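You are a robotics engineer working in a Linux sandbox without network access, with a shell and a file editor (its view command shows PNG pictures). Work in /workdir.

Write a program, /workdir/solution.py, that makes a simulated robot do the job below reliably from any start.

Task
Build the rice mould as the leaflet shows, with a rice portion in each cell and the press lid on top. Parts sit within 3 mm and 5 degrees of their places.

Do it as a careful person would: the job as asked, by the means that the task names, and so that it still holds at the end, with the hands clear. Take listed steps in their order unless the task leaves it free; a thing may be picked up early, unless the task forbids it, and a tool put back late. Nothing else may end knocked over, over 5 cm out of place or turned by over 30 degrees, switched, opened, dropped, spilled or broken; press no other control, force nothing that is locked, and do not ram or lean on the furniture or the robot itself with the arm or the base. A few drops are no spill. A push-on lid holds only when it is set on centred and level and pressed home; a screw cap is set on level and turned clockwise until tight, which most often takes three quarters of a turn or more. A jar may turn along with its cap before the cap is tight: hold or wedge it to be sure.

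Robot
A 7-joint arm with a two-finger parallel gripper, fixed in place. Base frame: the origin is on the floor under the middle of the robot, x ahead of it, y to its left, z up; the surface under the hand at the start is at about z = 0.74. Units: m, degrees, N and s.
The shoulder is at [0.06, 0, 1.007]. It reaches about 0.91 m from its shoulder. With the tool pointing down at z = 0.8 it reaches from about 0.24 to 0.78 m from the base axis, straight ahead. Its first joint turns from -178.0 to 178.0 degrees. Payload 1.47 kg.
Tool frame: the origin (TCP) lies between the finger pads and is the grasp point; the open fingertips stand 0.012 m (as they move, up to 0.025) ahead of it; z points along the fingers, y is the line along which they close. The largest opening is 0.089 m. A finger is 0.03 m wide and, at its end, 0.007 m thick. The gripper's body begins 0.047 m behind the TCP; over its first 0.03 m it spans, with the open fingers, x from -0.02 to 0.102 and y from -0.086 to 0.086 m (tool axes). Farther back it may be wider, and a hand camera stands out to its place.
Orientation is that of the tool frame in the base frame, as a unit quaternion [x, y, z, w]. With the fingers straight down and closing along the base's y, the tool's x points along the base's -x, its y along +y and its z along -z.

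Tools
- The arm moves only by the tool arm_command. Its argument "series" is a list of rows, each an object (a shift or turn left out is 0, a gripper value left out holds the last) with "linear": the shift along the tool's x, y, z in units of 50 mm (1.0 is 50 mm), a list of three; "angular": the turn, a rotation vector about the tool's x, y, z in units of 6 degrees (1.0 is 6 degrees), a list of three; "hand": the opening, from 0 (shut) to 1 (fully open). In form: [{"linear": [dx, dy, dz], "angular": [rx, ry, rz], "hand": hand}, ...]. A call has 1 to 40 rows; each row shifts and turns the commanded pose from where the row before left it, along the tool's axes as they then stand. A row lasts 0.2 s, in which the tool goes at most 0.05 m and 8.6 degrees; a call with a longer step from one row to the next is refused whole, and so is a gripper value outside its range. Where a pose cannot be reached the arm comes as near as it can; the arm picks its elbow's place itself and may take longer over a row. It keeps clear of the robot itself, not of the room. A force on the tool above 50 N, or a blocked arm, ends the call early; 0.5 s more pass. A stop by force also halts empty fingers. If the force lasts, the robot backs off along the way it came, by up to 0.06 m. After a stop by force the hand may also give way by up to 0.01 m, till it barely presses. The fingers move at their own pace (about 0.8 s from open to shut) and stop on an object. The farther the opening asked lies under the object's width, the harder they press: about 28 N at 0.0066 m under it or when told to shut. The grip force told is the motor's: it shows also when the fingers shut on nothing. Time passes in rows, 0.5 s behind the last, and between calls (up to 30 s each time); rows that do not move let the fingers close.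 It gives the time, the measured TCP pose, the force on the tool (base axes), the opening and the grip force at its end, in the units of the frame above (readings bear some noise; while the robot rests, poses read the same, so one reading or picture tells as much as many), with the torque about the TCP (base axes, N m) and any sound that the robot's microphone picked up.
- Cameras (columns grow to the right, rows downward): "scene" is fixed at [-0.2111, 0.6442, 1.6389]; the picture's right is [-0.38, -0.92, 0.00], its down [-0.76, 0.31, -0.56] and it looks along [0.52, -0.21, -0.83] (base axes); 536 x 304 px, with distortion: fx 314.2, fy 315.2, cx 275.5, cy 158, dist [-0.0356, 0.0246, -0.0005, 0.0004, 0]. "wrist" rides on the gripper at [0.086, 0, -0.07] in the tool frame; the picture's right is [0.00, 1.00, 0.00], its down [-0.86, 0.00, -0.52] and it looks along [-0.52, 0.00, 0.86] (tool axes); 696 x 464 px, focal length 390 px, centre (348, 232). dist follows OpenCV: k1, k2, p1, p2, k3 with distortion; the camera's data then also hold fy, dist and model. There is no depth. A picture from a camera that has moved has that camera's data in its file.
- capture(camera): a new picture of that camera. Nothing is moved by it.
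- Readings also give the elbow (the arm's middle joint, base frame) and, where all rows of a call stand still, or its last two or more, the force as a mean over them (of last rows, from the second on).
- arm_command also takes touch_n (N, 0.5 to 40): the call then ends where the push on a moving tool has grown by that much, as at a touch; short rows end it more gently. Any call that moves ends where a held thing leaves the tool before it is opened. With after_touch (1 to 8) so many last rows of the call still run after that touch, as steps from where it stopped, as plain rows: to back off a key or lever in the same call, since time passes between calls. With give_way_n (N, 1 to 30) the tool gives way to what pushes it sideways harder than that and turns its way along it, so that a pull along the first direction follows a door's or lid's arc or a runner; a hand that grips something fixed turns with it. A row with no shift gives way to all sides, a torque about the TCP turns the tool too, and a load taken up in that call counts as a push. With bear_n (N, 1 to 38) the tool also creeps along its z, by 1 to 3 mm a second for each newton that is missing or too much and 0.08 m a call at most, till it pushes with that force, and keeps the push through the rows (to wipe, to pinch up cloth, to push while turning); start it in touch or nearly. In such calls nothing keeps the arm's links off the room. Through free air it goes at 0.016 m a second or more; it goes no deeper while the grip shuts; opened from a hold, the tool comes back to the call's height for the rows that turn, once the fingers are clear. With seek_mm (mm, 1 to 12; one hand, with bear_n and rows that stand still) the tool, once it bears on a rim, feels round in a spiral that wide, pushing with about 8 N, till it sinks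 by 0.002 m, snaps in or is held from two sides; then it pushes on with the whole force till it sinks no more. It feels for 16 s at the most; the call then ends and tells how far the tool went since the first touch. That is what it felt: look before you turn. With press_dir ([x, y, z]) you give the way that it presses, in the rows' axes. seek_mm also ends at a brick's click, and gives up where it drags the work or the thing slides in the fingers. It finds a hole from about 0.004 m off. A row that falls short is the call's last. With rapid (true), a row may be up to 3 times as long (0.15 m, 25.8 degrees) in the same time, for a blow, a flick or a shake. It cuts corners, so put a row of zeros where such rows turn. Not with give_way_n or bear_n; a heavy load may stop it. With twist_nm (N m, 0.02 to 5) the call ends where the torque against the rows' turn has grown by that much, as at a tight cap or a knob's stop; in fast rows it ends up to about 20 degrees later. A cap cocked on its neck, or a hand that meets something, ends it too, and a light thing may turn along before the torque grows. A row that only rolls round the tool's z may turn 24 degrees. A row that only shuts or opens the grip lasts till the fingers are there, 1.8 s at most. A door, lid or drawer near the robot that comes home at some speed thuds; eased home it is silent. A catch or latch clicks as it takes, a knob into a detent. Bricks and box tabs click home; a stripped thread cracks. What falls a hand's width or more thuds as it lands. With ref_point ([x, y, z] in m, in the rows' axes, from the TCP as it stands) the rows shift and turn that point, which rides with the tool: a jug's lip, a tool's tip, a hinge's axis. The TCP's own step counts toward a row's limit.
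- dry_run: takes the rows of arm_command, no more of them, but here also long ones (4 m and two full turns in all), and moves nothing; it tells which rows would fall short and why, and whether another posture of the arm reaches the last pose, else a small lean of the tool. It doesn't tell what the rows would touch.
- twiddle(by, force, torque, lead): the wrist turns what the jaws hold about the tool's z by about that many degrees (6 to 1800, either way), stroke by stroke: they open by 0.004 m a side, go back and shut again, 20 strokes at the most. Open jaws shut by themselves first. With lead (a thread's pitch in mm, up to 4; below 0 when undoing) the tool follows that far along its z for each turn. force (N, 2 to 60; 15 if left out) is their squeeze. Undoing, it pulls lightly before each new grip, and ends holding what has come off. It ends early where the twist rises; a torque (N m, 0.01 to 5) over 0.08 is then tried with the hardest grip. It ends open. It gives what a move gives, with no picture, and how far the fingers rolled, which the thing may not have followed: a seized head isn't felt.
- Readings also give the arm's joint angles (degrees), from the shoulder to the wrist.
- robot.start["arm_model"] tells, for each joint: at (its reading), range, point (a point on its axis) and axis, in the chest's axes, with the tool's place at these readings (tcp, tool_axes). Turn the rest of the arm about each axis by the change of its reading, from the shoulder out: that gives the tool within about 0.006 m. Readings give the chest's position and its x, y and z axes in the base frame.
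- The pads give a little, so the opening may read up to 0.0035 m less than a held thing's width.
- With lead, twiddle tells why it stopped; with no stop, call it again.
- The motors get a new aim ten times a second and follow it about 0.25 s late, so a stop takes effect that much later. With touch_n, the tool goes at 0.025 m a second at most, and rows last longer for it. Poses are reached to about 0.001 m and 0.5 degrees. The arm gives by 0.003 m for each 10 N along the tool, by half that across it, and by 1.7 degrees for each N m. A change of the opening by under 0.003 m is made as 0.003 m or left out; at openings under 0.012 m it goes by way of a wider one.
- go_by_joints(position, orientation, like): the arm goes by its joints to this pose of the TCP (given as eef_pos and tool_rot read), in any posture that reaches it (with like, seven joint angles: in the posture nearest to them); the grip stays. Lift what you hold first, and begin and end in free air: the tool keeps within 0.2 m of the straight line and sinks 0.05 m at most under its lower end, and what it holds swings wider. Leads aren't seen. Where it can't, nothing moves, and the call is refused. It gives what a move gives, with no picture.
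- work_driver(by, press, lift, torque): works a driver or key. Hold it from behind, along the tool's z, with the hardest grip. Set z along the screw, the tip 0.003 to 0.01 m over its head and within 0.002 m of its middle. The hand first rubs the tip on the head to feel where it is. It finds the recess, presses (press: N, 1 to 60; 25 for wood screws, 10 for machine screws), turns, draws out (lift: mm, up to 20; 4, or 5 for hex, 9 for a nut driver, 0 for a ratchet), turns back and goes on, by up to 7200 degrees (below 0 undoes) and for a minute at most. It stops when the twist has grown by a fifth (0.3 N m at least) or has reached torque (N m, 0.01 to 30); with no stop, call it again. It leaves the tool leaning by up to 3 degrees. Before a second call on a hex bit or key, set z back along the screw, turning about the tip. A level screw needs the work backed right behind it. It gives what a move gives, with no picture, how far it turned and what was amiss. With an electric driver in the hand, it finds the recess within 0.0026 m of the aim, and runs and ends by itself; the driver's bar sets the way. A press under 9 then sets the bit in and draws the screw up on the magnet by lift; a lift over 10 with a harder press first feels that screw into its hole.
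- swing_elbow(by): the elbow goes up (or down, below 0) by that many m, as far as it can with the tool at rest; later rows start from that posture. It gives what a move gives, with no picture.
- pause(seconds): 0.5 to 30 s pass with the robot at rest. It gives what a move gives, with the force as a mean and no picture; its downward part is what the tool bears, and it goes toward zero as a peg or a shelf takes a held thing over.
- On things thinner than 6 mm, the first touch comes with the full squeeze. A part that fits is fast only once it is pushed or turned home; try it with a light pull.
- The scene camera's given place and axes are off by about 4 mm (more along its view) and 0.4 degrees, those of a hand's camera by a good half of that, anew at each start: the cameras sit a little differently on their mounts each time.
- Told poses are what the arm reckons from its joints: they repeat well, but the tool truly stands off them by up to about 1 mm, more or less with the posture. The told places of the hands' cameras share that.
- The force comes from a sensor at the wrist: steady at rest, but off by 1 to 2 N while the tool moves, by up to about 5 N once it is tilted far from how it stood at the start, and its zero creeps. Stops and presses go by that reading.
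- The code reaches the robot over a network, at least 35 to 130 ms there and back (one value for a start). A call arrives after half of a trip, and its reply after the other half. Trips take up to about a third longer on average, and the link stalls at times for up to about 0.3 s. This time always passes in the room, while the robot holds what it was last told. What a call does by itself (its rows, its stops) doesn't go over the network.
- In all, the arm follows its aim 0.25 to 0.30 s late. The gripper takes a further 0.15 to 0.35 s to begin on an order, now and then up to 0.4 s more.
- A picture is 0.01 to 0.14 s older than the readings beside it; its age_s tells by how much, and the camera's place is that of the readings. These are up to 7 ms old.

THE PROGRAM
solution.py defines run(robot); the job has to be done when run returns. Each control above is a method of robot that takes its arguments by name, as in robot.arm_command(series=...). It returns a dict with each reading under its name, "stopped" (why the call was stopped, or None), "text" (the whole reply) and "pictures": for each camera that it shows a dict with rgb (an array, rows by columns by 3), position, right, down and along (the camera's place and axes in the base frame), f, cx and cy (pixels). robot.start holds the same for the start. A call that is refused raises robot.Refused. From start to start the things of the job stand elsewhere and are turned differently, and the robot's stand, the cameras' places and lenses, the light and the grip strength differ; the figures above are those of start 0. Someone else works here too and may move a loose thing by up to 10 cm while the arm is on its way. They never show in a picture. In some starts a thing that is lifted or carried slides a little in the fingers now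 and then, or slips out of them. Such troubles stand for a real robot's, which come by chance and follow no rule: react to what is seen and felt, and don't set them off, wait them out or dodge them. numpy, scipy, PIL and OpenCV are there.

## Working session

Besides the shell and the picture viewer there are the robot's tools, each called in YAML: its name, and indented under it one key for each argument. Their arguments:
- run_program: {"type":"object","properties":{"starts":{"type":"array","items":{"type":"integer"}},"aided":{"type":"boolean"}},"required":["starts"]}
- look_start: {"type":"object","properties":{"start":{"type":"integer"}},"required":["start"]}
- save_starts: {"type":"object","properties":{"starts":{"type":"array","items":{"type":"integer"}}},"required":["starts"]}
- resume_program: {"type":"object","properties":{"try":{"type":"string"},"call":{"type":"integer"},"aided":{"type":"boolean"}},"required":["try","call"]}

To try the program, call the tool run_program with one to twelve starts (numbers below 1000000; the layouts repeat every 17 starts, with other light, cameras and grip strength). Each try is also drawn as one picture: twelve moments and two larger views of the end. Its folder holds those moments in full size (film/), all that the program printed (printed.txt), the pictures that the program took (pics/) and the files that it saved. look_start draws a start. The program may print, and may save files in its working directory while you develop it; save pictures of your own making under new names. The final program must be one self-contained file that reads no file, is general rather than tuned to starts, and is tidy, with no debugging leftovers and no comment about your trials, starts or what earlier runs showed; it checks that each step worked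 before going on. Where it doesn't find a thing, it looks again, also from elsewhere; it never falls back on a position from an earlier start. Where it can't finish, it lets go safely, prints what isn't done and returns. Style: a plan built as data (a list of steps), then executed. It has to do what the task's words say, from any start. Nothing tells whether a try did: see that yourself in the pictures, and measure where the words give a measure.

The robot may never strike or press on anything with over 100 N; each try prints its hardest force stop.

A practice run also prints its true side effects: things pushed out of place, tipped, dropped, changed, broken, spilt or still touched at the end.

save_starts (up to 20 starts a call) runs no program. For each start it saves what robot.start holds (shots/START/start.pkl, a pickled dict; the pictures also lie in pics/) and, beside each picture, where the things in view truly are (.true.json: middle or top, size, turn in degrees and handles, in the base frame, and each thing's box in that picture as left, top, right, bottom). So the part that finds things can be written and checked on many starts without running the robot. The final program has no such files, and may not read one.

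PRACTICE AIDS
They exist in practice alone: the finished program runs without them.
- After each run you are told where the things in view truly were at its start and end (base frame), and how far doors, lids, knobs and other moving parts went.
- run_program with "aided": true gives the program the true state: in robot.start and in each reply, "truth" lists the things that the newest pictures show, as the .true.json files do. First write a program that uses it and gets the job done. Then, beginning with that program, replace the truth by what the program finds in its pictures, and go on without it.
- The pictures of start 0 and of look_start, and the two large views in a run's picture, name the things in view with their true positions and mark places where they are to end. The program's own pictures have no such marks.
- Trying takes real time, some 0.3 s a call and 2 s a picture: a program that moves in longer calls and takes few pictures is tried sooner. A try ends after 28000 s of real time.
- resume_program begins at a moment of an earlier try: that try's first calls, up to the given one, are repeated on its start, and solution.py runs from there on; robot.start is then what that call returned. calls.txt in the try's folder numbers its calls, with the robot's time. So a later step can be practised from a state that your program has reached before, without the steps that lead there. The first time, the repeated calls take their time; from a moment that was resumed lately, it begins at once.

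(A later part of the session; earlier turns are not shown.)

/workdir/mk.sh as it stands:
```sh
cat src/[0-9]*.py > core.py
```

```bash
cd /workdir && ls && wc -l src/*.py && cat fin.sh && cat src/80_steps.py
```

```text
base.py
core.py
dev.py
e1.py
e2.py
e3.py
e4.py
ed.py
exp_head.py
fin.sh
final_027.py
final_033.py
m_a.png
m_b.png
mk.sh
mkres.py
mont.py
o.png
o1.txt
o2.txt
old_solution_014.py
pics
replay.py
runs
shots
sol_before_wrap.py
solution.py
src
src_ctx5
src_ctx7
start0
t_127.py
t_146.py
t_51.py
t_c2.py
t_cal.py
t_cal2.py
t_cal3.py
t_col.py
t_end.py
t_f.py
t_false.py
t_find.py
t_flat.py
t_h.py
t_inh.py
t_lid.py
t_lid2.py
t_off.py
t_plan.py
t_rack.py
t_raise.py
t_raise2.py
t_raise3.py
t_reach.py
t_rice.py
t_stray.py
t_stray2.py
t_v.py
t_w.py
t_w2.py
tr.sh
v
wrap.py
x_cross.py
x_drop.py
x_drop2.py
x_dropw.py
x_move.py
x_poke.py
x_res.py
x_survey.py
x_wall.py
x_wall2.py
  110 src/10_head.py
  155 src/20_shapes.py
  312 src/30_view.py
  246 src/40_find.py
  212 src/50_arm.py
  311 src/60_bench.py
  308 src/70_take.py
  290 src/80_steps.py
 1944 total
sh mk.sh
python3 - <<'PY'
import re
text = "".join(l for l in open("core.py") if not l.rstrip().endswith("#dev"))
text = re.sub(r"\n+(# -{20,} [^\n]*)\n+", r"\n\n\n\1\n\n", text)
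text = re.sub(r"\n{4,}", "\n\n\n", text).rstrip() + "\n"
open("solution.py", "w").write(text)
PY

# ---------------------------------------------------------------- putting a part in

# Where the hand stops to look on its way in: ahead of, beside and above its place.
STATIONS = {"wall": ((0.07, 0, 0.07), (0, 0, 0.02)), "divider": ((0, 0, 0.055),),
            "rice": ((0, 0, 0.06),), "lid": ((0, 0.13, 0.08),)}
# How deep each part goes into its fit, and the play of the lid's pads along the mould.
ENTRY = {"wall": GROOVE_DEPTH, "divider": SIZE["divider"][2], "lid": LID_PADS}
LID_PLAY = 0.0056


def hold_in(view, held, grip):
    """The true pose of a held part, which may have slid in the fingers. None if it is not made out."""
    if held.kind == "rice":
        length, width, height = SIZE["rice"]
        span, rounding = (length, 0.01) if grip.width == width else (width, 0.015)
        middle = held.frame @ grip.frame @ pose(-Z * height / 2)
        slide = slide_of(view, "rice", middle, (span / 2, height / 2), rounding, (1,), (0.005, 0.0005))
        return None if slide is None or abs(slide[0]) > 0.012 else held.frame @ pose(apply(grip.frame, slide))
    if held.kind == "divider":
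        slide = divider_slide(view, held, ends=(1, -1), spread=(0.005, 0.005))
        if slide is None:
            return None
        held.frame = held.frame @ pose(slide)
        return held.frame if fit([view], held, (), 0, (0, 0.001, 0, 0.1, 0, 0.5)) > 0.4 else None
    if held.kind == "wall":
        turns, spread, search = (np.eye(4), HALF_TURN), (0.005, 0.001, 0.004, 0.1, 4.0, 0.5), (0, 2, 4)
        best, frame = 0.55, None
    else:
        # The lid's edges may not show against the base; it then goes by its grasp and by touch.
        turns, spread, search = (np.eye(4),), (0, 0.0002, 0.004, 0.1, 4.0, 0.3), (2, 4)
        best, frame = 0.7, held.frame
    for slide in np.arange(0, grip.bites[0] + 0.002, 0.008):
        for turn in turns:
            part = Part(held.kind, raised(held.frame @ turn, -slide))
            quality = fit([view], part, (), 0.008, spread, search) - 3 * slide
            if quality > best:
                best, frame = quality, part.frame
        if best > 0.8:
            break
    note("  hold quality %.2f" % best)  #dev
    return frame


def check_hold(bench, view):
    name = bench.held.kind
    note("  inhand", bench.arm.opening, bench.arm.reading["grasp_force"], true_off(bench, bench.carried(view.tool)[0]))  #dev
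    if not holds(bench):
        raise Trouble(f"the {name} has left the fingers")
    frame = hold_in(view, *bench.carried(view.tool), bench.grasp.grip)
    if frame is None:
        raise Trouble(f"the {name} does not sit in the fingers as it should")
    note("  held", show(inverse(view.tool @ bench.held.frame) @ frame), true_off(bench, Part(name, frame)))  #dev
    bench.held.frame = inverse(view.tool) @ frame


def tool_for(bench, index):
    """The tool pose that brings the held part to its place, the easier way round."""
    kind = bench.held.kind
    turns = (0,) if kind == "wall" else (0, 180)
    tools = [bench.place(kind, index) @ level(0, 0, 0, turn) @ inverse(bench.held.frame) for turn in turns]
    return min(tools, key=bench.joints.strain)


def feel(bench, *targets, **options):
    """Move the held part until it touches something. Returns whether it did."""
    stopped = bench.arm.move(*targets, **options)
    if not holds(bench):
        raise Trouble(f"the {bench.held.kind} has left the fingers")
    return bool(stopped)


def seat(bench, tool):
    """Lower the held part into its fit, feeling round for it if it stands on the rim. Returns whether it went in."""
    arm, entry = bench.arm, ENTRY[bench.held.kind]
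    feel(bench, raised(tool, entry + 0.004), step=0.005, touch_n=3)
    for size in (0, 0.0015, 0.003):
        if size:
            ring = ((0, 1), (0, -1), (1, -1), (1, 1), (-1, 1), (-1, -1), (0, 0))
            way = level(0, 0, 0, yaw_of(tool))[:3, :2]
            feel(bench, *[pose(size * way @ corner) @ arm.goal for corner in ring], step=0.0008, bear_n=4,
                 press_dir=(-arm.goal[2, :3]).tolist())
            feel(bench, raised(tool, arm.goal[2, 3] - tool[2, 3] + 0.001))
        feel(bench, raised(tool, -0.005), step=0.002, touch_n=3)
        note("  seat", size, show(inverse(tool) @ arm.tool), arm.reading["wrist_force"], arm.reading["ft_torque"])  #dev
        if arm.tool[2, 3] < tool[2, 3] + min(0.4 * entry, 0.006):
            return True
        if arm.tool[2, 3] > tool[2, 3] + entry + 0.004:
            break
    return False


def centre_lid(bench):
    """The lid's pads have play between the dividers: feel for both ends of it and stop in the middle."""
    arm, along = bench.arm, bench.base.frame[:3, 0]
    middle, ends = raised(arm.goal, 0.002), []
    for sign in (1, -1):
        feel(bench, middle, step=0.002, rest=2)
        if feel(bench, pose(sign * (LID_PLAY + 0.003) * along) @ middle, step=0.0007, touch_n=2.5):
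            ends.append((arm.tool - middle)[:3, 3] @ along)
    note("  centre", np.round(ends, 4))  #dev
    if len(ends) == 2 and abs(ends[0] - ends[1] - LID_PLAY) < 0.004:
        middle = pose(np.mean(ends) * along) @ middle
    feel(bench, middle, step=0.002, rest=2)
    feel(bench, raised(middle, -0.006), step=0.001, touch_n=2)


def put(bench):
    """Bring the held part to its place and let go of it."""
    arm, kind, index = bench.arm, bench.held.kind, bench.grasp.place
    for ahead, aside, height in STATIONS[kind]:
        tool = tool_for(bench, index)
        bench.fly(pose(level(0, 0, 0, yaw_of(tool))[:3, :3] @ (ahead, aside, height)) @ tool)
        view = arm.look()
        check_hold(bench, view)
        bench.follow_base(view)
        if bench.walls_lean():
            raise Trouble("a wall leans in its groove")
    tool = tool_for(bench, index)
    if np.linalg.norm(turn_of(inverse(arm.goal) @ tool)) > 25:
        raise Trouble(f"the {kind} has to come in the other way round")
    if kind == "rice":
        tool = raised(tool, MOULD_TOP + 0.002 - lowest(finger_boxes(tool, bench.grasp.grip.width)))
        bench.go(raised(tool, 0.022))
        if feel(bench, tool, step=0.004, touch_n=2) and arm.tool[2, 3] > tool[2, 3] + 0.004:
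            raise Trouble("the rice portion does not go in")
    elif kind == "lid":
        bench.go(raised(tool, 0.08))
        if not seat(bench, tool):
            raise Trouble("the lid does not go in")
        centre_lid(bench)
    elif not seat(bench, tool):
        bench.go(raised(arm.goal, ENTRY[kind] + 0.01))
        bench.find_base_again()
        raise Trouble(f"the {kind} does not go in")
    let_go(bench)


def verify(bench, kind, index):
    """Look at the place of a part that has left the hand, and note it as built in if it sits there."""
    if kind == "lid":
        sides = [bench.base.frame @ level(0, 0, 0, turn) @ pose((0.03, 0, 0.2)) @ DOWN for turn in (90, -90)]
        bench.fly(min(sides, key=bench.joints.strain))
    view = bench.arm.look()
    if kind in ("divider", "rice"):
        bench.track(view)
    place, others = bench.place(kind, index), bench.standing()
    part = Part(kind, place)
    if kind == "rice":
        ridge = view.project(apply(place, [(x, y, -0.003) for x in (-0.012, 0, 0.012) for y in (-0.005, 0, 0.005)]))
        seen = view.sample(view.colour(kind), ridge).mean() > 0.6
        note("  check rice", view.sample(view.colour(kind), ridge).mean())  #dev
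    elif kind == "divider":
        quality = fit([view], part, others, 0.003, (0, 0.002, 0, 0, 0, 2.0), (1,))
        slide = divider_slide(view, part, ends=(-1,), spread=(0.0001, 0.02))
        seen = quality > 0.6 and slide is not None
        part.frame = part.frame @ pose(slide if seen else (0, 0, 0))
        note("  check %.2f" % quality, show(inverse(place) @ part.frame))  #dev
    else:
        quality = fit([view], part, (), 0.012, (0.01, 0.01, 0.005, 0.2, 2.0, 3.0), (0, 1, 2))
        seen = quality > 0.6
        note("  check %.2f" % quality, show(inverse(place) @ part.frame))  #dev
    off = inverse(place) @ part.frame
    note("  placed", true_off(bench, Part(kind, bench.base.frame @ place_of(kind, index))))  #dev
    if seen and np.abs(off[:3, 3]).max() < 0.0045 and np.linalg.norm(turn_of(off)) < 3:
        bench.built[kind, index] = place_of(kind, index)
        return
    if seen:
        bench.loose.append(part)
    else:
        bench.look_again(kind, place[:3, 3])
    raise Trouble(f"the {kind} does not sit in its place")


def right_walls(bench):
    """Pinch each wall by its top, so that one that leans in its groove stands upright again."""
    arm = bench.arm
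    for index in (0, 1):
        place = bench.base.frame @ place_of("wall", index)
        tools = [place @ level(0, 0, fingertip(0.012) - 0.006, turn) @ DOWN for turn in (0, 180)]
        tool = min(tools, key=bench.joints.strain)
        bench.fly(raised(tool, 0.015), opening=0.03)
        if not arm.move(tool, step=0.003, touch_n=3):
            arm.grip(SIZE["wall"][1] + 0.001)
            arm.grip(0.03)
        bench.built["wall", index] = place_of("wall", index)
    bench.go(raised(arm.goal, 0.05), opening=FULL_OPENING)
    bench.follow_base(arm.look())


def true_off(bench, part):  #dev
    truth = bench.arm.truth  #dev
    if not truth:  #dev
        return ""  #dev
    truth = truth["things"] if isinstance(truth, dict) else truth  #dev
    mid = apply(part.frame, (0, 0, 0.004 if part.kind == "lid" else -SIZE[part.kind][2] / 2))  #dev
    c = [t for t in truth if part.name in t["name"] and "rack" not in t["name"]]  #dev
    if not c:  #dev
        return "T none"  #dev
    t = min(c, key=lambda t: np.linalg.norm(t["centre"] - mid))  #dev
    d = (t["centre"] - mid) @ part.frame[:3, :3] * 1000  #dev
    return "T(%.1f %.1f %.1f yaw %.0f tilt %.0f)" % (*d, wrap(t["yaw"] + 90 * (part.name in ("rice", "divider")) - yaw_of(part.frame), 180), t["tilt"])  #dev
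def dump(bench, kind):  #dev
    truth = bench.arm.truth or []  #dev
    truth = truth["things"] if isinstance(truth, dict) else truth  #dev
    note("  TRUTH", [(t["name"][-4:], t["centre"], t["yaw"], t["tilt"]) for t in truth if kind in t["name"]])  #dev


# ---------------------------------------------------------------- the plan

def measure_base(bench):
    """Find the base and use it to measure how the wrist camera sits."""
    found = bench.survey({"base": 1})
    if not found:
        raise Trouble("the base is not to be seen")
    bench.arm.correction = calibrate(bench.look_round(found[0].frame[:3, 3], ROUND_THE_BASE), found[0])
    note("cal", show(bench.arm.correction), show(found[0].frame))  #dev
    bench.base = found[0]


def find_parts(bench):
    bench.restock({"wall": 2, "rack": 1, "rice": 3, "lid": 1})
    bench.loose += [divider for rack in bench.spare("rack") for divider in dividers_in(rack)]


def after_slip(bench):
    """The fingers have lost their part: see where it has gone. It may even have dropped into its place."""
    (part,), place = bench.carried(bench.arm.tool), bench.grasp.place
    note("LOST", part.kind, show(part.frame))  #dev
    bench.held = None
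    bench.go(raised(bench.arm.goal, 0.03), opening=FULL_OPENING, rest=4)
    if not part.flat and gap(part.frame, bench.place(part.kind, place)) < 0.01:
        return verify(bench, part.kind, place)
    bench.look_again(part.name, part.frame[:3, 3])
    dump(bench, part.name)  #dev


def build(bench, name, indices, count):
    """Build in parts of that name, at these places, until so many of them sit there."""
    if bench.held and not holds(bench):
        after_slip(bench)
    if bench.held and (bench.tries_in_hand >= 2 or bench.held.flat or bench.walls_lean()):
        put_back(bench)
    if bench.walls_lean():
        right_walls(bench)
    free = [index for index in indices if (name, index) not in bench.built]
    if len(indices) - len(free) < count:
        if not bench.held:
            fetch(bench, name, free)
        bench.tries_in_hand += 1
        put(bench)
        verify(bench, name, bench.grasp.place)


def clear_hand(bench):
    """Lay down what is still held and lift the open hand clear."""
    if bench.held and holds(bench):
        put_back(bench)
    bench.held = None
    bench.go(raised(bench.above(bench.arm.goal), 0.02), opening=FULL_OPENING)


PLAN = ([("find the base", measure_base, ()), ("find the parts", find_parts, ())]
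        + [(f"wall {count}", build, ("wall", (0, 1), count)) for count in (1, 2)]
        + [(f"divider {index + 1}", build, ("divider", (index,), 1)) for index in (0, 5, 2, 3, 1, 4)]
        + [(f"rice portion {index + 1}", build, ("rice", (index,), 1)) for index in range(5)]
        + [("press lid", build, ("lid", (0,), 1))])


def attempt(robot, bench, name, step, arguments, tries):
    """Run a step until it works. Returns whether it did."""
    for _ in range(tries):
        try:
            step(bench, *arguments)
            return True
        except (Trouble, robot.Refused) as trouble:
            print(f"{name}: {trouble}")
            note("TROUBLE", str(trouble)[:70])  #dev
    return False


def run(robot):
    bench = Bench(robot)
    for number, (name, step, arguments) in enumerate(PLAN):
        note("==", name)  #dev
        if not attempt(robot, bench, name, step, arguments, tries=7):
            print("Not done:", ", ".join(name for name, _, _ in PLAN[number:]))
            break
    attempt(robot, bench, "clear the hand", clear_hand, (), tries=3)
    print("END" + " " * 3000)  #dev
```

```bash
cd /workdir && cat src/10_head.py src/60_bench.py
```

```text
"""Build the rice mould: two walls, six dividers, five rice portions and the press lid.

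Every part is found and measured with the wrist camera by fitting its known edges to the picture.
The plan is a list of steps; each step looks, acts and checks its result, and is tried again if it failed.
"""
import collections
import copy
import itertools

import cv2
import numpy as np
from scipy.ndimage import gaussian_filter1d, maximum_filter1d
from scipy.optimize import least_squares
from scipy.spatial.transform import Rotation

# Lengths are in metres and angles in degrees. A part's frame lies in the middle of its top face,
# with x along its length and z up; a wall's slots open towards its -y.
TABLE = 0.74
BASE_TOP = TABLE + 0.026
MOULD_TOP = BASE_TOP + 0.040
GROOVE_Y, GROOVE_LENGTH, GROOVE_WIDTH, GROOVE_DEPTH = 0.035, 0.2622, 0.0138, 0.010
SLOT_X = 0.046 * (np.arange(6) - 2.5)
SLOT_WIDTH, SLOT_DEPTH = 0.0054, 0.005
CELL_X = 0.046 * (np.arange(5) - 2.0)
RACK_X = 0.036 * (np.arange(6) - 2.5)
SIZE = {
    "base": (0.296, 0.112, 0.026),
    "wall": (0.260, 0.012, 0.050),
    "divider": (0.066, 0.004, 0.040),
    "rack": (0.220, 0.080, 0.022),
    "rice": (0.051, 0.033, 0.033),
    "lid": (0.260, 0.082, 0.014),
    "flat wall": (0.260, 0.050, 0.012),
    "flat divider": (0.066, 0.040, 0.004),
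}
COUNT = {"base": 1, "wall": 2, "divider": 6, "rack": 1, "rice": 5, "lid": 1}
SKIRT = (0.304, 0.120, 0.006)
HANDLE = (0.100, 0.022, 0.028)
LID_PADS = 0.006
FULL_OPENING = 0.0888
X, Y, Z = np.eye(3)


class Trouble(Exception):
    """Something did not go as it should; the step is begun again with a fresh look."""


# ---------------------------------------------------------------- poses (4 x 4 matrices)

def pose(shift=(0, 0, 0), turn=(0, 0, 0)):
    out = np.eye(4)
    out[:3, :3] = Rotation.from_rotvec(turn, degrees=True).as_matrix()
    out[:3, 3] = shift
    return out


def level(x, y, z, yaw):
    return pose((x, y, z), (0, 0, yaw))


def inverse(frame):
    return np.linalg.inv(frame)


def apply(frame, points):
    return np.asarray(points) @ frame[:3, :3].T + frame[:3, 3]


def turn_of(frame):
    return Rotation.from_matrix(frame[:3, :3]).as_rotvec(degrees=True)


def yaw_of(frame):
    return np.degrees(np.arctan2(frame[1, 0], frame[0, 0]))


def lean_of(frame):
    """How far the frame's z stands off the plumb line, pointing up or down."""
    return np.degrees(np.arccos(min(abs(frame[2, 2]), 1.0)))


def wrap(angle, period=360.0):
    return (angle + period / 2) % period - period / 2


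def raised(frame, height):
    return pose((0, 0, height)) @ frame


def gap(a, b):
    """Level distance between the origins of two frames."""
    return float(np.linalg.norm(a[:2, 3] - b[:2, 3]))


HALF_TURN = pose(turn=(0, 0, 180))
DOWN = pose(turn=(180, 0, 0))
MOUNT = pose((0.0856, 0, -0.0703), (0, -31.14, 0)) @ pose(turn=(0, 0, 90))


# Rings of places from which the table is searched: camera radius, height, lean of the hand, turns from straight ahead.
SURVEY = [(0.52, 1.30, 29, (0, 30, -30)), (0.70, 1.15, 35, (18, -18, 0, 42, -42)), (0.42, 1.15, 28, (22, -22, 60, -60))]
# Close looks at one thing from three sides: turn of the hand, distance of the camera, lean of the hand.
ROUND_THE_BASE = ((110, 0.205, 5), (-110, 0.205, 5), (0, 0.29, 15))
ROUND_A_STRAY = ((110, 0.23, 0), (-110, 0.23, 0), (0, 0.27, 25))
ROUND_A_LONG_STRAY = ((110, 0.29, 5), (-110, 0.29, 5), (0, 0.32, 20))
CLOCK = [None]  #dev
def note(*a):  #dev
    print("%6.1f" % (CLOCK[0].reading["t"] if CLOCK[0] else 0), *a)  #dev
def show(f):  #dev
    return "[%.2f %.2f %.2f | %.2f %.2f %.2f]" % (*(f[:3, 3] * 1000), *turn_of(f))  #dev

# ---------------------------------------------------------------- the work table

def place_of(kind, index):
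    """Where the leaflet puts a part, in the frame of the base."""
    height = MOULD_TOP - BASE_TOP
    if kind == "wall":
        return level(0, 0, 0, 180 * index) @ level(0, GROOVE_Y, height, 0)
    if kind == "divider":
        return level(SLOT_X[index], 0, height, 90)
    if kind == "rice":
        return level(CELL_X[index], 0, SIZE["rice"][2], 90)
    return level(0, 0, height + SIZE["lid"][2], 0)


class Bench:
    """What is known to lie where, and the moves and looks that the steps are made of."""

    def __init__(self, robot):
        self.arm = Arm(robot)
        self.joints = self.arm.joints
        scene = robot.start["pictures"]["scene"]
        eye, along = np.array(scene["position"]), np.array(scene["along"])
        self.ahead = self.joints.bearing(eye + along * (TABLE - eye[2]) / along[2])
        self.base = None
        self.loose = []
        self.built = {}
        self.held = None
        self.grasp = None
        self.taken_at = None
        self.reached_for = []
        self.tries_in_hand = 0
        self.upset = False

    def standing(self, but=None):
        """All parts known to be on the table or in the mould."""
        parts = [part for part in self.loose if part is not but]
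        if self.base:
            parts += [self.base] + [Part(kind, self.base.frame @ frame) for (kind, _), frame in self.built.items()]
        return parts

    def obstacles(self, but=None):
        return [box for part in self.standing(but) for box in part.boxes()]

    def carried(self, tool):
        return [Part(self.held.kind, tool @ self.held.frame)] if self.held else []

    def spare(self, name):
        return [part for part in self.loose if part.name == name]

    def missing(self, name):
        """How many parts of that name are not built in yet."""
        return COUNT[name] - sum(kind == name for kind, _ in self.built)

    def place(self, kind, index):
        """Where a part has to go. A divider goes by the slots of the walls as they stand."""
        if kind != "divider":
            return self.base.frame @ place_of(kind, index)
        ends = [apply(self.base.frame @ self.built["wall", side], (x, SLOT_DEPTH - SIZE["wall"][1] / 2, 0))
                for side, x in enumerate((SLOT_X[index], -SLOT_X[index]))]
        return level(*(ends[0] + ends[1]) / 2, np.degrees(np.arctan2(*(ends[0] - ends[1])[1::-1])))

    def walls_lean(self):
        """Whether the tops of the two walls stand farther apart or closer than the grooves allow."""
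        if self.missing("wall"):
            return False
        return abs(self.built["wall", 0][1, 3] - self.built["wall", 1][1, 3] - 2 * GROOVE_Y) > 0.0035

    # Moving

    def above(self, tool):
        """The pose raised until the hand and its load pass over everything."""
        boxes = hand_boxes(tool, 0.03) + [box for part in self.carried(tool) for box in part.boxes()]
        top = max([MOULD_TOP] + [box_corners(*box)[:, 2].max() for box in self.obstacles()])
        return raised(tool, max(0.0, top + 0.03 - lowest(boxes)))

    def drawn_in(self, tool):
        """The pose drawn back from the leaflet, which stands behind the parts."""
        point = tool[:3, 3]
        if point[2] > 1.08:
            return tool
        inside = self.joints.at(self.joints.bearing(point), min(self.joints.radius(point), 0.6), point[2])
        return pose(inside - point) @ tool

    def fly(self, target, opening=None):
        """Go to the pose over the top of everything."""
        here = self.arm.goal
        if gap(here, target) < 0.11 and np.linalg.norm(turn_of(inverse(here) @ target)) < 25:
            self.go(self.above(here), self.above(target), opening=opening)
            return self.come_down(target)
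        start, end = self.drawn_in(self.above(here)), self.drawn_in(self.above(target))
        self.go(self.above(here), start, opening=opening)
        # The hand and its load may dip on the way; both ends are then raised by as much.
        dip = max((self.above(tool) - tool)[2, 3] for tool in self.joints.way(self.arm.reading["joint angles"], end))
        if dip > 0.02:
            note("  dip", round(dip, 3))  #dev
            start, end = (tool if self.joints.posture(raised(tool, dip)) is None else raised(tool, dip)
                          for tool in (start, end))
            self.go(start)
        stopped = self.arm.swing(end)
        if stopped:
            raise Trouble("a move was stopped: " + stopped)
        self.go(self.above(target))
        self.come_down(target)

    def come_down(self, target):
        """Go down among the parts, stopping at anything that is not known to be there."""
        start = self.arm.goal
        stopped = self.arm.move(target, step=0.005, touch_n=8)
        if stopped:
            self.go(start)
            raise Trouble("a move was stopped: " + stopped)

    def go(self, *targets, **options):
        """Move through free air."""
        stopped = self.arm.move(*targets, step=0.03 if self.held else 0.04, **options)
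        if stopped:
            raise Trouble("a move was stopped: " + stopped)

    # Looking

    def camera_at(self, bearing, radius, height, lean):
        """The tool pose with the camera at that place round the robot and the hand leaning outwards."""
        eye = pose(self.joints.at(bearing, radius, height), (0, 0, bearing))
        return eye @ DOWN @ pose(turn=(0, lean, 0)) @ pose(-MOUNT[:3, 3])

    def camera_over(self, point, height=1.12):
        """A tool pose from which the surroundings of a point on the table are in view."""
        distance = self.joints.radius(point)
        radius = np.clip(distance - 0.03, 0.36, 0.62)
        lean = 24 + np.degrees(np.arctan2(distance - radius, height - TABLE))
        return self.camera_at(self.joints.bearing(point), radius, height, lean)

    def look_round(self, point, stands):
        """Pictures of a point, one for each turn of the hand, distance of the camera and lean."""
        views = []
        for turn, distance, lean in stands:
            hand = level(0, 0, 0, turn) @ DOWN @ pose(turn=(0, lean, 0)) @ pose(turn=turn_of(MOUNT))
            tools = [pose(point, (0, 0, self.joints.bearing(point))) @ pose(turn=(0, -outward, 0)) @ hand
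                     @ pose((0, 0.03, -distance)) @ inverse(MOUNT) for outward in (0, 12, 24, 36)]
            for tool in [tool for tool in tools if self.joints.posture(tool) is not None][:1]:
                self.fly(tool, opening=FULL_OPENING)
                views.append(self.arm.look())
        return views

    def sweep(self, near=None):
        """Pictures of the table from more and more places, the first one from over the point near."""
        tools = [self.camera_at(self.ahead + turn, *ring) for *ring, turns in SURVEY for turn in turns]
        for tool in ([] if near is None else [self.camera_over(near)]) + tools:
            self.fly(tool, opening=None if self.held else FULL_OPENING)
            view = self.arm.look()
            yield view.without(self.carried(view.tool))

    def findings(self, view, name):
        if name == "base" and self.built:
            walls = search(view, "wall", MOULD_TOP - SIZE["wall"][2])
            found = [(quality, Part(name, wall.frame @ inverse(place_of("wall", index))))
                     for quality, wall in walls for index in (0, 1) if ("wall", index) in self.built]
            return [(quality, base) for quality, base in found
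                    if abs(wrap(yaw_of(base.frame) - yaw_of(self.base.frame))) < 90
                    and colour_share(view, base)[0] > 0.15]
        found = search_rice(view) if name == "rice" else search(view, name)
        boards = [part for part in self.standing() if part.kind in ("base", "rack") and part.kind != name]
        found = [(quality, part) for quality, part in found
                 if not any(board.covers(part.frame[:3, 3], -0.01) for board in boards)]
        if self.upset and name in ("wall", "lid") and len(found) < self.missing(name):
            found += [(quality, part) for quality, part in self.fallen(view, name)
                      if not any(part.covers(other.frame[:3, 3], 0.012) for _, other in found)]
        return found

    def fallen(self, view, name):
        """Walls or lids in the picture that lie otherwise than at the start."""
        halfway = (TABLE + BASE_TOP) / 2
        if name == "lid":
            return search_askew(view, name, MOULD_TOP + LID_PADS / 2) or search_askew(view, name, halfway + LID_PADS)
        found = [(0.9 * quality, part) for quality, part in search(view, "flat wall") if quality > 0.85]
        found += search_askew(view, "flat wall", halfway) + search_askew(view, "wall", BASE_TOP - GROOVE_DEPTH / 2)
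        walls = [Part(kind, self.base.frame @ frame) for (kind, _), frame in self.built.items() if kind == "wall"]
        return [(quality, part) for quality, part in distinct(found)
                if not any(part.covers(wall.frame[:3, 3], 0.004) for wall in walls)]

    def survey(self, wanted, near=None):
        """Look over the table until these numbers of parts are found."""
        found = {name: [] for name in wanted}
        unsure = list(wanted)
        for view in self.sweep(near):
            for name in unsure:
                found[name] = distinct(found[name] + self.findings(view, name))
            unsure = [name for name in wanted if sum(quality > 0.75 for quality, _ in found[name]) < wanted[name]]
            if not unsure:
                break
        note("survey", {k: [(round(float(q), 2), p.kind) if p.flat else round(float(q), 2) for q, p in v] for k, v in found.items()})  #dev
        return [part for name in wanted for _, part in found[name][:self.missing(name)]]

    def restock(self, wanted, near=None):
        """Forget where the parts of these names were, and find them anew."""
        self.loose = [part for part in self.loose if part.name not in wanted]
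        self.loose += self.survey(wanted, near)

    def find_dividers(self, near):
        """See which dividers stand in the rack, and whether one has fallen near that point or anywhere else."""
        views = self.look_round(np.array([*near[:2], TABLE + 0.02]), ROUND_A_STRAY)
        racks = [rack for rack in self.spare("rack") if gap(rack.frame, pose(near)) < 0.25]
        if not self.spare("rack") or any(fit(views, rack, dividers_in(rack), reach=0.012) < 0.68 for rack in racks):
            self.restock({"rack": 1}, near)
            racks = self.spare("rack")
            for rack in racks:
                views = self.look_round(rack.frame[:3, 3], ROUND_A_STRAY)
                fit(views, rack, dividers_in(rack), reach=0.012)
        before = [part.frame for part in self.spare("divider") if not part.flat]
        self.loose = [part for part in self.loose if part.name != "divider" or not (part.flat or racks)]
        for rack in racks:
            slots = dividers_in(rack)
            for one in slots:
                others = [rack] + [other for other in slots if other is not one]
                if stands_in(views, one, others, expected=any(gap(one.frame, frame) < 0.018 for frame in before)):
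                    self.loose.append(one)
        note("  in rack", len(self.spare("divider")), "of", self.missing("divider"))  #dev
        if len(self.spare("divider")) >= self.missing("divider") or self.add_stray(views, near, 0.05):
            return
        known = [part for part in self.standing() if part.name == "divider"]
        tried = []
        for view in itertools.chain(views[-1:], self.sweep(near)):
            for point in stray_green(view, known):
                if self.joints.radius(point) < 0.8 and all(np.linalg.norm(point - other) > 0.05 for other in tried):
                    tried.append(point)
                    if self.add_stray(self.look_round(point, ROUND_A_STRAY), point, 0.06):
                        return
        self.restock({"rack": 1}, near)

    def add_stray(self, views, near, within):
        """Measure a fallen divider that lies near the point in these pictures. False if there is none."""
        known = [part for part in self.standing() if part.name == "divider"]
        points = [point for view in views for point in stray_green(view, known)
                  if np.linalg.norm((point - near)[:2]) < within]
        stray = points and locate_stray(views, known, self.standing(), np.mean(points, axis=0))
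        if not stray:
            return False
        self.lay_level(views, stray, self.standing())
        self.loose.append(stray)
        return True

    def lay_level(self, views, stray, others):
        """Take a fallen part as lying level on the table or on another part, if the pictures allow that."""
        middle = stray.frame[:3, 3]
        for floor in [TABLE] + [part.frame[2, 3] for part in others if part.covers(middle)]:
            laid = Part(stray.kind, level(*middle[:2], floor + SIZE[stray.kind][2], yaw_of(stray.frame)))
            if (lean_of(stray.frame) < 12 and abs(middle[2] - laid.frame[2, 3]) < 0.006
                    and fit(views, laid, others, reach=0.002) > match(views, stray, others) - 0.1):
                stray.frame = laid.frame
        note("  stray at", show(stray.frame))  #dev

    def look_again(self, name, near):
        """Find anew the parts of that name that are not built in yet."""
        self.upset = True
        if name == "divider":
            return self.find_dividers(near)
        self.restock({name: min(self.missing(name), 3)}, near)
        for stray in [part for part in self.spare(name) if part.flat or lean_of(part.frame) > 0.01]:
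            self.measure_stray(stray)

    def measure_stray(self, stray):
        """Measure a fallen wall or lid from several sides, since it may lie aslant on other things."""
        views = self.look_round(stray.frame[:3, 3], ROUND_A_LONG_STRAY)
        if len(views) < 2:
            return
        guesses = [stray] + [part for view in views for _, part in self.fallen(view, stray.name)
                             if gap(part.frame, stray.frame) < 0.03]
        qualities = [fit(views, guess, (), 0.009, ASKEW[guess.kind], (0, 1, 2)) for guess in guesses]
        best = guesses[np.argmax(qualities)]
        note("  askew", np.round(qualities, 2), best.kind, show(best.frame))  #dev
        self.loose.remove(stray)
        if max(qualities) > 0.6:
            self.loose.append(best)
            if best.flat:
                self.lay_level(views, best, [self.base])

    def track(self, view, reach=0.004, needed=0.6):
        """Bring the poses of the base and of the walls in it up to date. False if they are not there."""
        walls = {index: Part(kind, self.base.frame @ frame)
                 for (kind, index), frame in self.built.items() if kind == "wall"}
        load, base = self.carried(view.tool), Part("base", self.base.frame)
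        qualities = [fit([view], wall, load, reach) for wall in walls.values()]
        implied = [inverse(base.frame) @ wall.frame @ inverse(place_of("wall", index)) for index, wall in walls.items()]
        if len(walls) == 2:
            base.frame = base.frame @ level(*sum(implied)[:2, 3] / 2, 0, (yaw_of(implied[0]) + yaw_of(implied[1])) / 2)
            qualities.append(float(np.all(np.abs(implied[0] - implied[1])[:2, 3] < (0.004, 0.012))))
        elif walls:
            if gap(implied[0], np.eye(4)) > 0.002:
                base.frame = base.frame @ implied[0]
            fit([view], base, load + list(walls.values()), 0.002, spread=(0, 0.002, 0, 0, 0, 0.3), search=(1,))
        else:
            qualities.append(fit([view], base, load, reach) - 0.1)
        note("  track", np.round(qualities, 2), show(inverse(self.base.frame) @ base.frame), *map(show, implied))  #dev
        if min(qualities) < needed:
            return False
        self.base = base
        for index, wall in walls.items():
            self.built["wall", index] = inverse(base.frame) @ wall.frame
        return True

    def follow_base(self, view):
        """Track the base in a close picture; if it has been moved, find it again."""
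        if not (self.track(view) or self.track(view, reach=0.012, needed=0.75)):
            self.find_base_again()
            raise Trouble("the base is not where it was")

    def find_base_again(self):
        for base in self.survey({"base": 1}, near=self.base.frame[:3, 3]):
            turned = abs(wrap(yaw_of(base.frame) - yaw_of(self.base.frame))) > 90
            self.base = Part("base", base.frame @ HALF_TURN if turned else base.frame)
```

```bash
cd /workdir && cat src/70_take.py
```

```text
# ---------------------------------------------------------------- taking a part

# A way to grip a part. Its frame lies in the middle of the top of what is gripped, with the fingers shutting along y.
# Then come the width between the pads, how deep the fingertips may bite, how far along x the grip may be,
# the greatest pitch and roll of the hand, and the cost of choosing this way.
Grip = collections.namedtuple("Grip", "frame width bites offsets pitch roll cost")
# A chosen grasp: the tool's pose in the loose part's frame as the fingers shut, their opening before,
# the part as it is then held in the tool's frame, and the place that it is bound for.
Grasp = collections.namedtuple("Grasp", "grip approach opening held place")
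CROSSWISE = level(0, 0, 0, 90)
GRIPS = {
    "wall": [Grip(pose(), 0.012, (0.033, 0.027, 0.021),
                  (0, 0.02, -0.02, 0.04, -0.04, 0.07, -0.07, 0.10, -0.10), 30, 55, 0)],
    "divider": [Grip(pose(), 0.004, (0.025, 0.020, 0.016), (0, 0.01, -0.01), 30, 45, 0)],
    "rice": [Grip(pose(), 0.033, (0.019,), (0,), 30, 5, 0), Grip(CROSSWISE, 0.051, (0.023, 0.019), (0,), 36, 5, 40)],
    "lid": [Grip(pose((0, 0, HANDLE[2])), 0.022, (0.024, 0.021, 0.018), (0, 0.025, -0.025), 30, 45, 0)],
    "flat wall": [Grip(pose(), 0.050, (0.010,), (0, 0.03, -0.03, 0.06, -0.06, 0.09, -0.09, 0.11, -0.11), 42, 0, 0)],
    "flat divider": [Grip(pose(), 0.040, (0.0035,), (0, 0.015, -0.015), 30, 0, 0),
                     Grip(CROSSWISE, 0.066, (0.0035,), (0, 0.008, -0.008, 0.015, -0.015), 0, 0, 5)],
}
SLACK = 0.015
LIGHT_SQUEEZE = 0.0025
GREATEST_LEAN = 57


def grasp_options(part, solids):
    """All grasps of a part that is read as one of these solids, the least slanted first.

    A hand that is rolled rolls the part along as it lifts, so the part is then held with no roll, but less deep.
    """
    options = [(grip.cost + 250 * abs(along) + 0.7 * abs(pitch) + abs(roll) + 700 * (grip.bites[0] - bite),
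                solid, grip, along, pitch, roll, bite)
               for solid in solids for grip in GRIPS[solid.kind]
               for along, bite in itertools.product(grip.offsets, grip.bites)
               for pitch in range(-grip.pitch, grip.pitch + 1, 6) for roll in range(-grip.roll, grip.roll + 1, 5)]
    for _, solid, grip, along, pitch, roll, bite in sorted(options, key=lambda option: option[0]):
        angles = np.radians([roll, pitch])
        (cos_roll, cos_pitch), (sin_roll, sin_pitch) = np.cos(angles), np.sin(angles)
        frame = solid.frame @ grip.frame
        kept = bite * cos_roll - grip.width * abs(sin_roll)
        upright = frame[2, :3] @ (sin_pitch, -sin_roll * cos_pitch, cos_roll * cos_pitch)
        if kept < 0.003 or upright < np.cos(np.radians(GREATEST_LEAN)):
            continue
        side, span = np.copysign(0.5, roll), grip.width * cos_roll + bite * abs(sin_roll)
        tips = fingertip(grip.width) * cos_pitch + 0.015 * abs(sin_pitch)
        slant = pose(turn=(0, pitch, 0)) @ DOWN
        tool = frame @ pose((along, -side * grip.width, -bite), (roll, 0, 0)) @ pose((0, side * span, tips)) @ slant
        hold = grip.frame @ pose((along, 0, tips - kept)) @ slant
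        OPT[:] = [solid.kind, along, pitch, roll, bite, grip.width]  #dev
        approach = inverse(part.frame) @ tool
        yield [Grasp(grip, approach @ turn, span + SLACK, Part(solid.kind, inverse(hold @ turn)), None)
               for turn in (np.eye(4), HALF_TURN)]


def lookout(bench, part, tool):
    """A pose behind the grasp pose from which the hand sees the part, or None if the arm cannot get to one."""
    long = part.name in ("wall", "lid")
    backs = ((0.06, 0, -0.09), (0.02, 0, -0.12), (-0.02, 0, -0.15)) * long + ((0, 0, -0.06), (0, 0, -0.09))
    # Rice portions run into each other in a flat view, so the camera stays high for them.
    hands = [level(*tool[:3, 3], yaw_of(tool)) @ DOWN] * int(part.kind == "rice" and tool[2, 0] < 0) + [tool]
    for there in (hand @ pose(back) for hand in hands for back in backs):
        if np.isfinite(bench.joints.strain(there, bench.drawn_in(bench.above(there)))):
            return there
    return None


def has_room(bench, tool, opening, obstacles):
    """Whether the hand and the wrist keep clear of the table and of these boxes."""
    hand = hand_boxes(tool, opening) + bench.joints.wrist_boxes(tool)
    return lowest(hand) > TABLE + 0.001 and clear_of(hand, obstacles, 0.001)


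def choose_grasp(bench, part, solids, places, but=None):
    """The best grasp that is in reach and clear of all else, both here and at one of the places, or None."""
    joints, obstacles = bench.joints, bench.obstacles(but or part)
    own = part.boxes()[:1] if part.kind == "lid" else []
    for pair in grasp_options(part, solids):
        choices = []
        for grasp in pair:
            tool = part.frame @ grasp.approach
            eye_height = (inverse(grasp.held.frame) @ MOUNT)[2, 3]
            if not (eye_height > (0.04 if grasp.held.kind in ("wall", "lid") else 0.02) and joints.near_enough(tool)
                    and clear_of(hand_boxes(pose(), 0)[-1:], grasp.held.boxes(), 0.006)
                    and has_room(bench, tool, grasp.opening, obstacles + own)
                    and has_room(bench, tool @ pose((0, 0, -0.06)), FULL_OPENING, obstacles)):
                continue
            for place, frame in places:
                there = frame @ inverse(grasp.held.frame)
                let_go_at = raised(there, 0.03 if part.kind == "rice" else 0.004)
                if has_room(bench, let_go_at, grasp.grip.width + SLACK, obstacles):
                    choices.append((joints.strain(tool, there), grasp._replace(place=place)))
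        for strain, grasp in sorted(choices, key=lambda choice: choice[0]):
            if np.isfinite(strain) and lookout(bench, part, part.frame @ grasp.approach) is not None:
                note("grasp", OPT[0].replace(" ", "_"), "r %.3f" % joints.radius(part.frame[:3, 3]), *OPT[1:])  #dev
                return grasp
    return None


def confirm(bench, view, part):
    """Fit a loose part afresh in a close picture. False if it is not there."""
    old, others = part.frame, bench.standing(but=part)
    if part.kind == "rice":
        seen = [other for _, other in bench.findings(view, "rice")]
        bench.loose += [other for other in seen
                        if all(gap(other.frame, known.frame) > 0.025 for known in bench.spare("rice"))]
        for other in seen:
            turn = wrap(yaw_of(other.frame) - yaw_of(old), 180)
            if gap(other.frame, old) < 0.015 and abs(turn) < 25:
                part.frame = level(*other.frame[:3, 3], yaw_of(old) + turn)
                note("  confirm rice", show(inverse(old) @ part.frame), true_off(bench, part))  #dev
                return True
        return False
    if part.kind != "divider":
        if lean_of(part.frame) > 10:
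            return fit([view], part, others, 0, (0.0003,) * 3 + (0.3,) * 3) > 0.55
        quality = fit([view], part, others, reach=0.006 if part.flat else 0.012)
        note("  confirm %.2f" % quality, ends_match(view, part), show(inverse(old) @ part.frame), true_off(bench, part))  #dev
        return quality > (0.55 if part.name == "divider" or ends_match(view, part) else 0.8)
    quality = fit([view], part, others, 0.008, (0, 0.01, 0, 4.0, 0, 2.0), (1, 3))
    slide = divider_slide(view, part, ends=(-1,), spread=(0.02, 0.0001))
    note("  confirm %.2f" % quality, slide, show(inverse(old) @ part.frame), true_off(bench, Part("divider", part.frame @ pose(slide if slide is not None else (0, 0, 0)))))  #dev
    if quality < 0.55 or slide is None:
        return False
    part.frame = part.frame @ pose(slide)
    foot = (0, 0, -SIZE["divider"][2])
    shift = (apply(part.frame, foot) - apply(old, foot)) * (1, 1, 0)
    for rack in bench.spare("rack"):
        if rack.covers(old[:3, 3]):
            for other in [rack] + [other for other in bench.spare("divider") if other is not part and not other.flat]:
                other.frame = pose(shift) @ other.frame
    return True


def holds(bench):
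    """Whether the fingers stand as they should on the part that was taken."""
    reading = bench.arm.reading
    return abs(reading["grip_width"] - bench.grasp.grip.width) < 0.0035 and reading["grasp_force"] > 1.0


def take(bench, part, grasp):
    """Look at the part from close by, grip it and lift it."""
    arm = bench.arm
    bench.reached_for.append(part.frame)
    bench.fly(lookout(bench, part, part.frame @ grasp.approach), opening=FULL_OPENING)
    if not confirm(bench, arm.look(), part):
        dump(bench, part.name)  #dev
        bench.look_again(part.name, part.frame[:3, 3])
        raise Trouble(f"the {part.name} is not where it was")
    tool = part.frame @ grasp.approach
    before = tool @ pose((0, 0, -0.04))
    bench.go(before, opening=grasp.opening, rest=2)
    arm.rest()
    if arm.move(before, tool, step=0.005, touch_n=3 if part.name == "rice" else 5):
        bench.go(before)
        bench.look_again(part.name, part.frame[:3, 3])
        raise Trouble(f"the fingers met something on their way to the {part.name}")
    if grasp.held.kind == "flat divider":
        # A plate this thin is pinched with the fingertips on the floor; they reach farther as they shut.
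        growth = fingertip(grasp.grip.width) - fingertip(grasp.opening)
        if arm.move(raised(tool, -growth - 0.004), step=0.001, touch_n=2):
            note("  floor", show(inverse(tool) @ arm.tool), growth, arm.reading["wrist_force"])  #dev
            tool = raised(tool, arm.tool[2, 3] + growth - 0.0005 - tool[2, 3])
        bench.go(tool)
    arm.grip(grasp.grip.width - LIGHT_SQUEEZE if part.name == "rice" or grasp.held.flat else 0)
    note("  grip", arm.opening, arm.reading["grasp_force"], arm.reading["wrist_force"], show(inverse(tool) @ arm.tool))  #dev
    bench.loose.remove(part)
    bench.held, bench.grasp, bench.taken_at, bench.tries_in_hand = copy.copy(grasp.held), grasp, tool, 0
    bench.go(raised(tool, 0.03))
    if not holds(bench):
        raise Trouble(f"the {part.name} is not in the fingers")


def let_go(bench):
    """Open the fingers a little, draw them back and open them wide."""
    arm = bench.arm
    arm.grip(bench.grasp.grip.width + (0.007 if bench.held.kind == "rice" else SLACK))
    bench.held = None
    bench.go(raised(arm.goal, 0.05))
    bench.go(arm.goal, opening=FULL_OPENING, rest=4)


def set_down(bench, tool):
    """Lower the held part until it touches, with the tool at about that pose, and leave it there."""
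    bench.fly(raised(tool, 0.025))
    bench.arm.move(raised(tool, -0.004), step=0.002, touch_n=3)
    part, = bench.carried(bench.arm.tool)
    let_go(bench)
    return part


def put_back(bench):
    """Free the hand: a wall is stood on the middle of the base, any other part where it was taken."""
    if bench.held.kind == "wall":
        frames = [bench.base.frame @ level(0, 0, SIZE["wall"][2], turn) for turn in (0, 180)]
        frame = min(frames, key=lambda frame: bench.joints.strain(frame @ inverse(bench.held.frame)))
        set_down(bench, frame @ inverse(bench.held.frame))
        bench.loose.append(Part("wall", frame))
    else:
        part = set_down(bench, bench.taken_at)
        bench.look_again(part.name, part.frame[:3, 3])


def ledges(bench, part):
    """Places where a flat part can lie with a long edge out over a thing's side, as (that thing, pose on it)."""
    out = []
    for ledge in [bench.base] * (bench.missing("wall") > 0) + bench.spare("rack") + bench.spare("lid"):
        others = [box for other in bench.standing(but=part) for box in other.boxes()[other is ledge:]]
        for turn in (0, 90, 180, 270):
            length, width = SIZE[ledge.kind][:2][::-1 if turn % 180 else 1]
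            for along in (0, -0.07, 0.07) if length > 0.2 and part.name == "divider" else (0,):
                on_it = level(0, 0, 0, turn) @ pose((along, width / 2 - 0.005, SIZE[part.kind][2]))
                if clear_of(Part(part.kind, ledge.frame @ on_it).boxes(), others, 0.004):
                    out.append((ledge, on_it))

    def awkwardness(item):
        frame = item[0].frame @ item[1]
        return abs(wrap(yaw_of(frame) - 90 - bench.joints.bearing(frame[:3, 3]))) + 40 * (item[0].kind == "lid")

    return sorted(out, key=awkwardness)


def lay_on_ledge(bench, part, places):
    """Move a flat part to where a finger can get under it. Returns the part there, or None if there is no way."""
    for ledge, on_it in ledges(bench, part):
        laid = Part(part.kind, ledge.frame @ on_it)
        if not choose_grasp(bench, laid, laid.uprights()[:1], places, but=part):
            continue
        either_way = [(on_it @ turn, laid.frame @ turn) for turn in (np.eye(4), HALF_TURN)]
        grasp = choose_grasp(bench, part, [part], either_way)
        if grasp:
            note("  ledge", ledge.kind, show(on_it))  #dev
            take(bench, part, grasp)
            bench.fly(raised(ledge.frame @ grasp.place @ inverse(bench.held.frame), 0.09))
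            view, seen = bench.arm.look(), Part(ledge.kind, ledge.frame)
            others = bench.carried(view.tool) + [other for other in bench.standing() if other is not ledge]
            if fit([view], seen, others, reach=0.008) > 0.6:
                note("  ledge moved", show(inverse(ledge.frame) @ seen.frame))  #dev
                ledge.frame = seen.frame
            if not holds(bench):
                raise Trouble(f"the {part.name} has left the fingers")
            set_down(bench, ledge.frame @ grasp.place @ inverse(bench.held.frame))
            bench.loose.append(Part(part.kind, ledge.frame @ on_it))
            return bench.loose[-1]
    return None


def ways_out(bench, part):
    """Straight ways, as lists of shifts, along which a flat part can slide into the open without being stopped."""
    obstacles, ((frame, half),) = bench.obstacles(but=part), part.boxes()
    least = [min(clearance((frame, half), box), 0.002) - 0.0015 for box in obstacles]
    for length, heading in itertools.product((0.04, 0.07, 0.11), range(0, 360, 15)):
        end = length * level(0, 0, 0, yaw_of(frame) + heading)[:3, 0]
        way = [pose(shift) for shift in np.linspace(0 * end, end, 8)]
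        in_reach = 0.3 < bench.joints.radius(frame[:3, 3] + end) < 0.7
        if (in_reach and clear_of([(way[-1] @ frame, half)], obstacles, 0.025)
                and all(clearance((shift @ frame, half), box) > room
                        for shift in way for box, room in zip(obstacles, least))):
            yield way


def slide_out(bench, part):
    """Drag a flat part that lies hemmed in into the open, under the shut fingertips. Returns where to look for it."""
    arm, obstacles, top = bench.arm, bench.obstacles(but=part), part.frame[:3, 3]
    for way, lean in itertools.product(ways_out(bench, part), (0, 15, 30)):
        slants = [pose((0, 0, 0.004 * (lean > 0)), (0, pitch, 0)) @ DOWN for pitch in {lean, -lean}]
        tools = [level(*top, yaw) @ slant @ pose(-Z * fingertip(0)) for yaw in range(0, 360, 30) for slant in slants]
        choices = [(bench.joints.strain(tool, way[-1] @ tool), tool) for tool in tools
                   if all(has_room(bench, raised(shift @ tool, 0.003), 0, obstacles) for shift in way)]
        strain, tool = min(choices, key=lambda choice: choice[0], default=(np.inf, None))
        if np.isfinite(strain):
            note("  slide", show(way[-1]), show(tool))  #dev
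            bench.fly(raised(tool, 0.02), opening=0)
            if arm.move(raised(tool, -0.008), step=0.002, touch_n=2):
                note("  on it", show(inverse(tool) @ arm.tool), arm.reading["wrist_force"])  #dev
                arm.move(way[-1] @ arm.goal, step=0.004, bear_n=4, press_dir=(-arm.goal[2, :3]).tolist())
                note("  slid", show(arm.tool), arm.reading["wrist_force"])  #dev
            bench.go(raised(arm.goal, 0.03))
            return apply(way[-1], top)
    return top


def fetch(bench, name, indices):
    """Take a loose part of that name for one of these places: the easiest that can be had."""
    if not bench.spare(name):
        bench.look_again(name, (bench.spare("rack") + [bench.base])[0].frame[:3, 3] if name == "divider" else None)
    turns = (0,) if name == "wall" else (0, 180)
    places = [(index, bench.place(name, index) @ level(0, 0, 0, turn)) for index in indices for turn in turns]

    def rank(part):
        """What may lie in the way comes first; what was missed or lies crowded comes last."""
        in_way = part.flat or bench.base.covers(part.frame[:3, 3])
        missed = sum(gap(part.frame, frame) < 0.02 for frame in bench.reached_for)
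        crowded = not clear_of(part.boxes(), bench.obstacles(but=part), 0.02)
        return not in_way, missed, crowded, bench.joints.radius(part.frame[:3, 3])

    for part in sorted(bench.spare(name), key=rank):
        grasp = choose_grasp(bench, part, part.uprights(), places)
        if part.flat and not grasp:
            part = lay_on_ledge(bench, part, places)
            grasp = part and choose_grasp(bench, part, part.uprights(), places)
        if grasp:
            return take(bench, part, grasp)
    for part in bench.spare(name)[:1]:
        on_table = part.flat and lowest(part.boxes()) < TABLE + 0.005
        bench.look_again(name, slide_out(bench, part) if on_table else part.frame[:3, 3])
    raise Trouble(f"no {name} can be taken as it lies")
OPT = []  #dev
```

```bash
cd /workdir && sh fin.sh && awk 'length>120' solution.py | wc -l && python -c "import solution" && wc -l solution.py && cp solution.py final_041.py && grep -n "note(\|#dev\|truth" solution.py | head
```

```text
0
1882 solution.py
```

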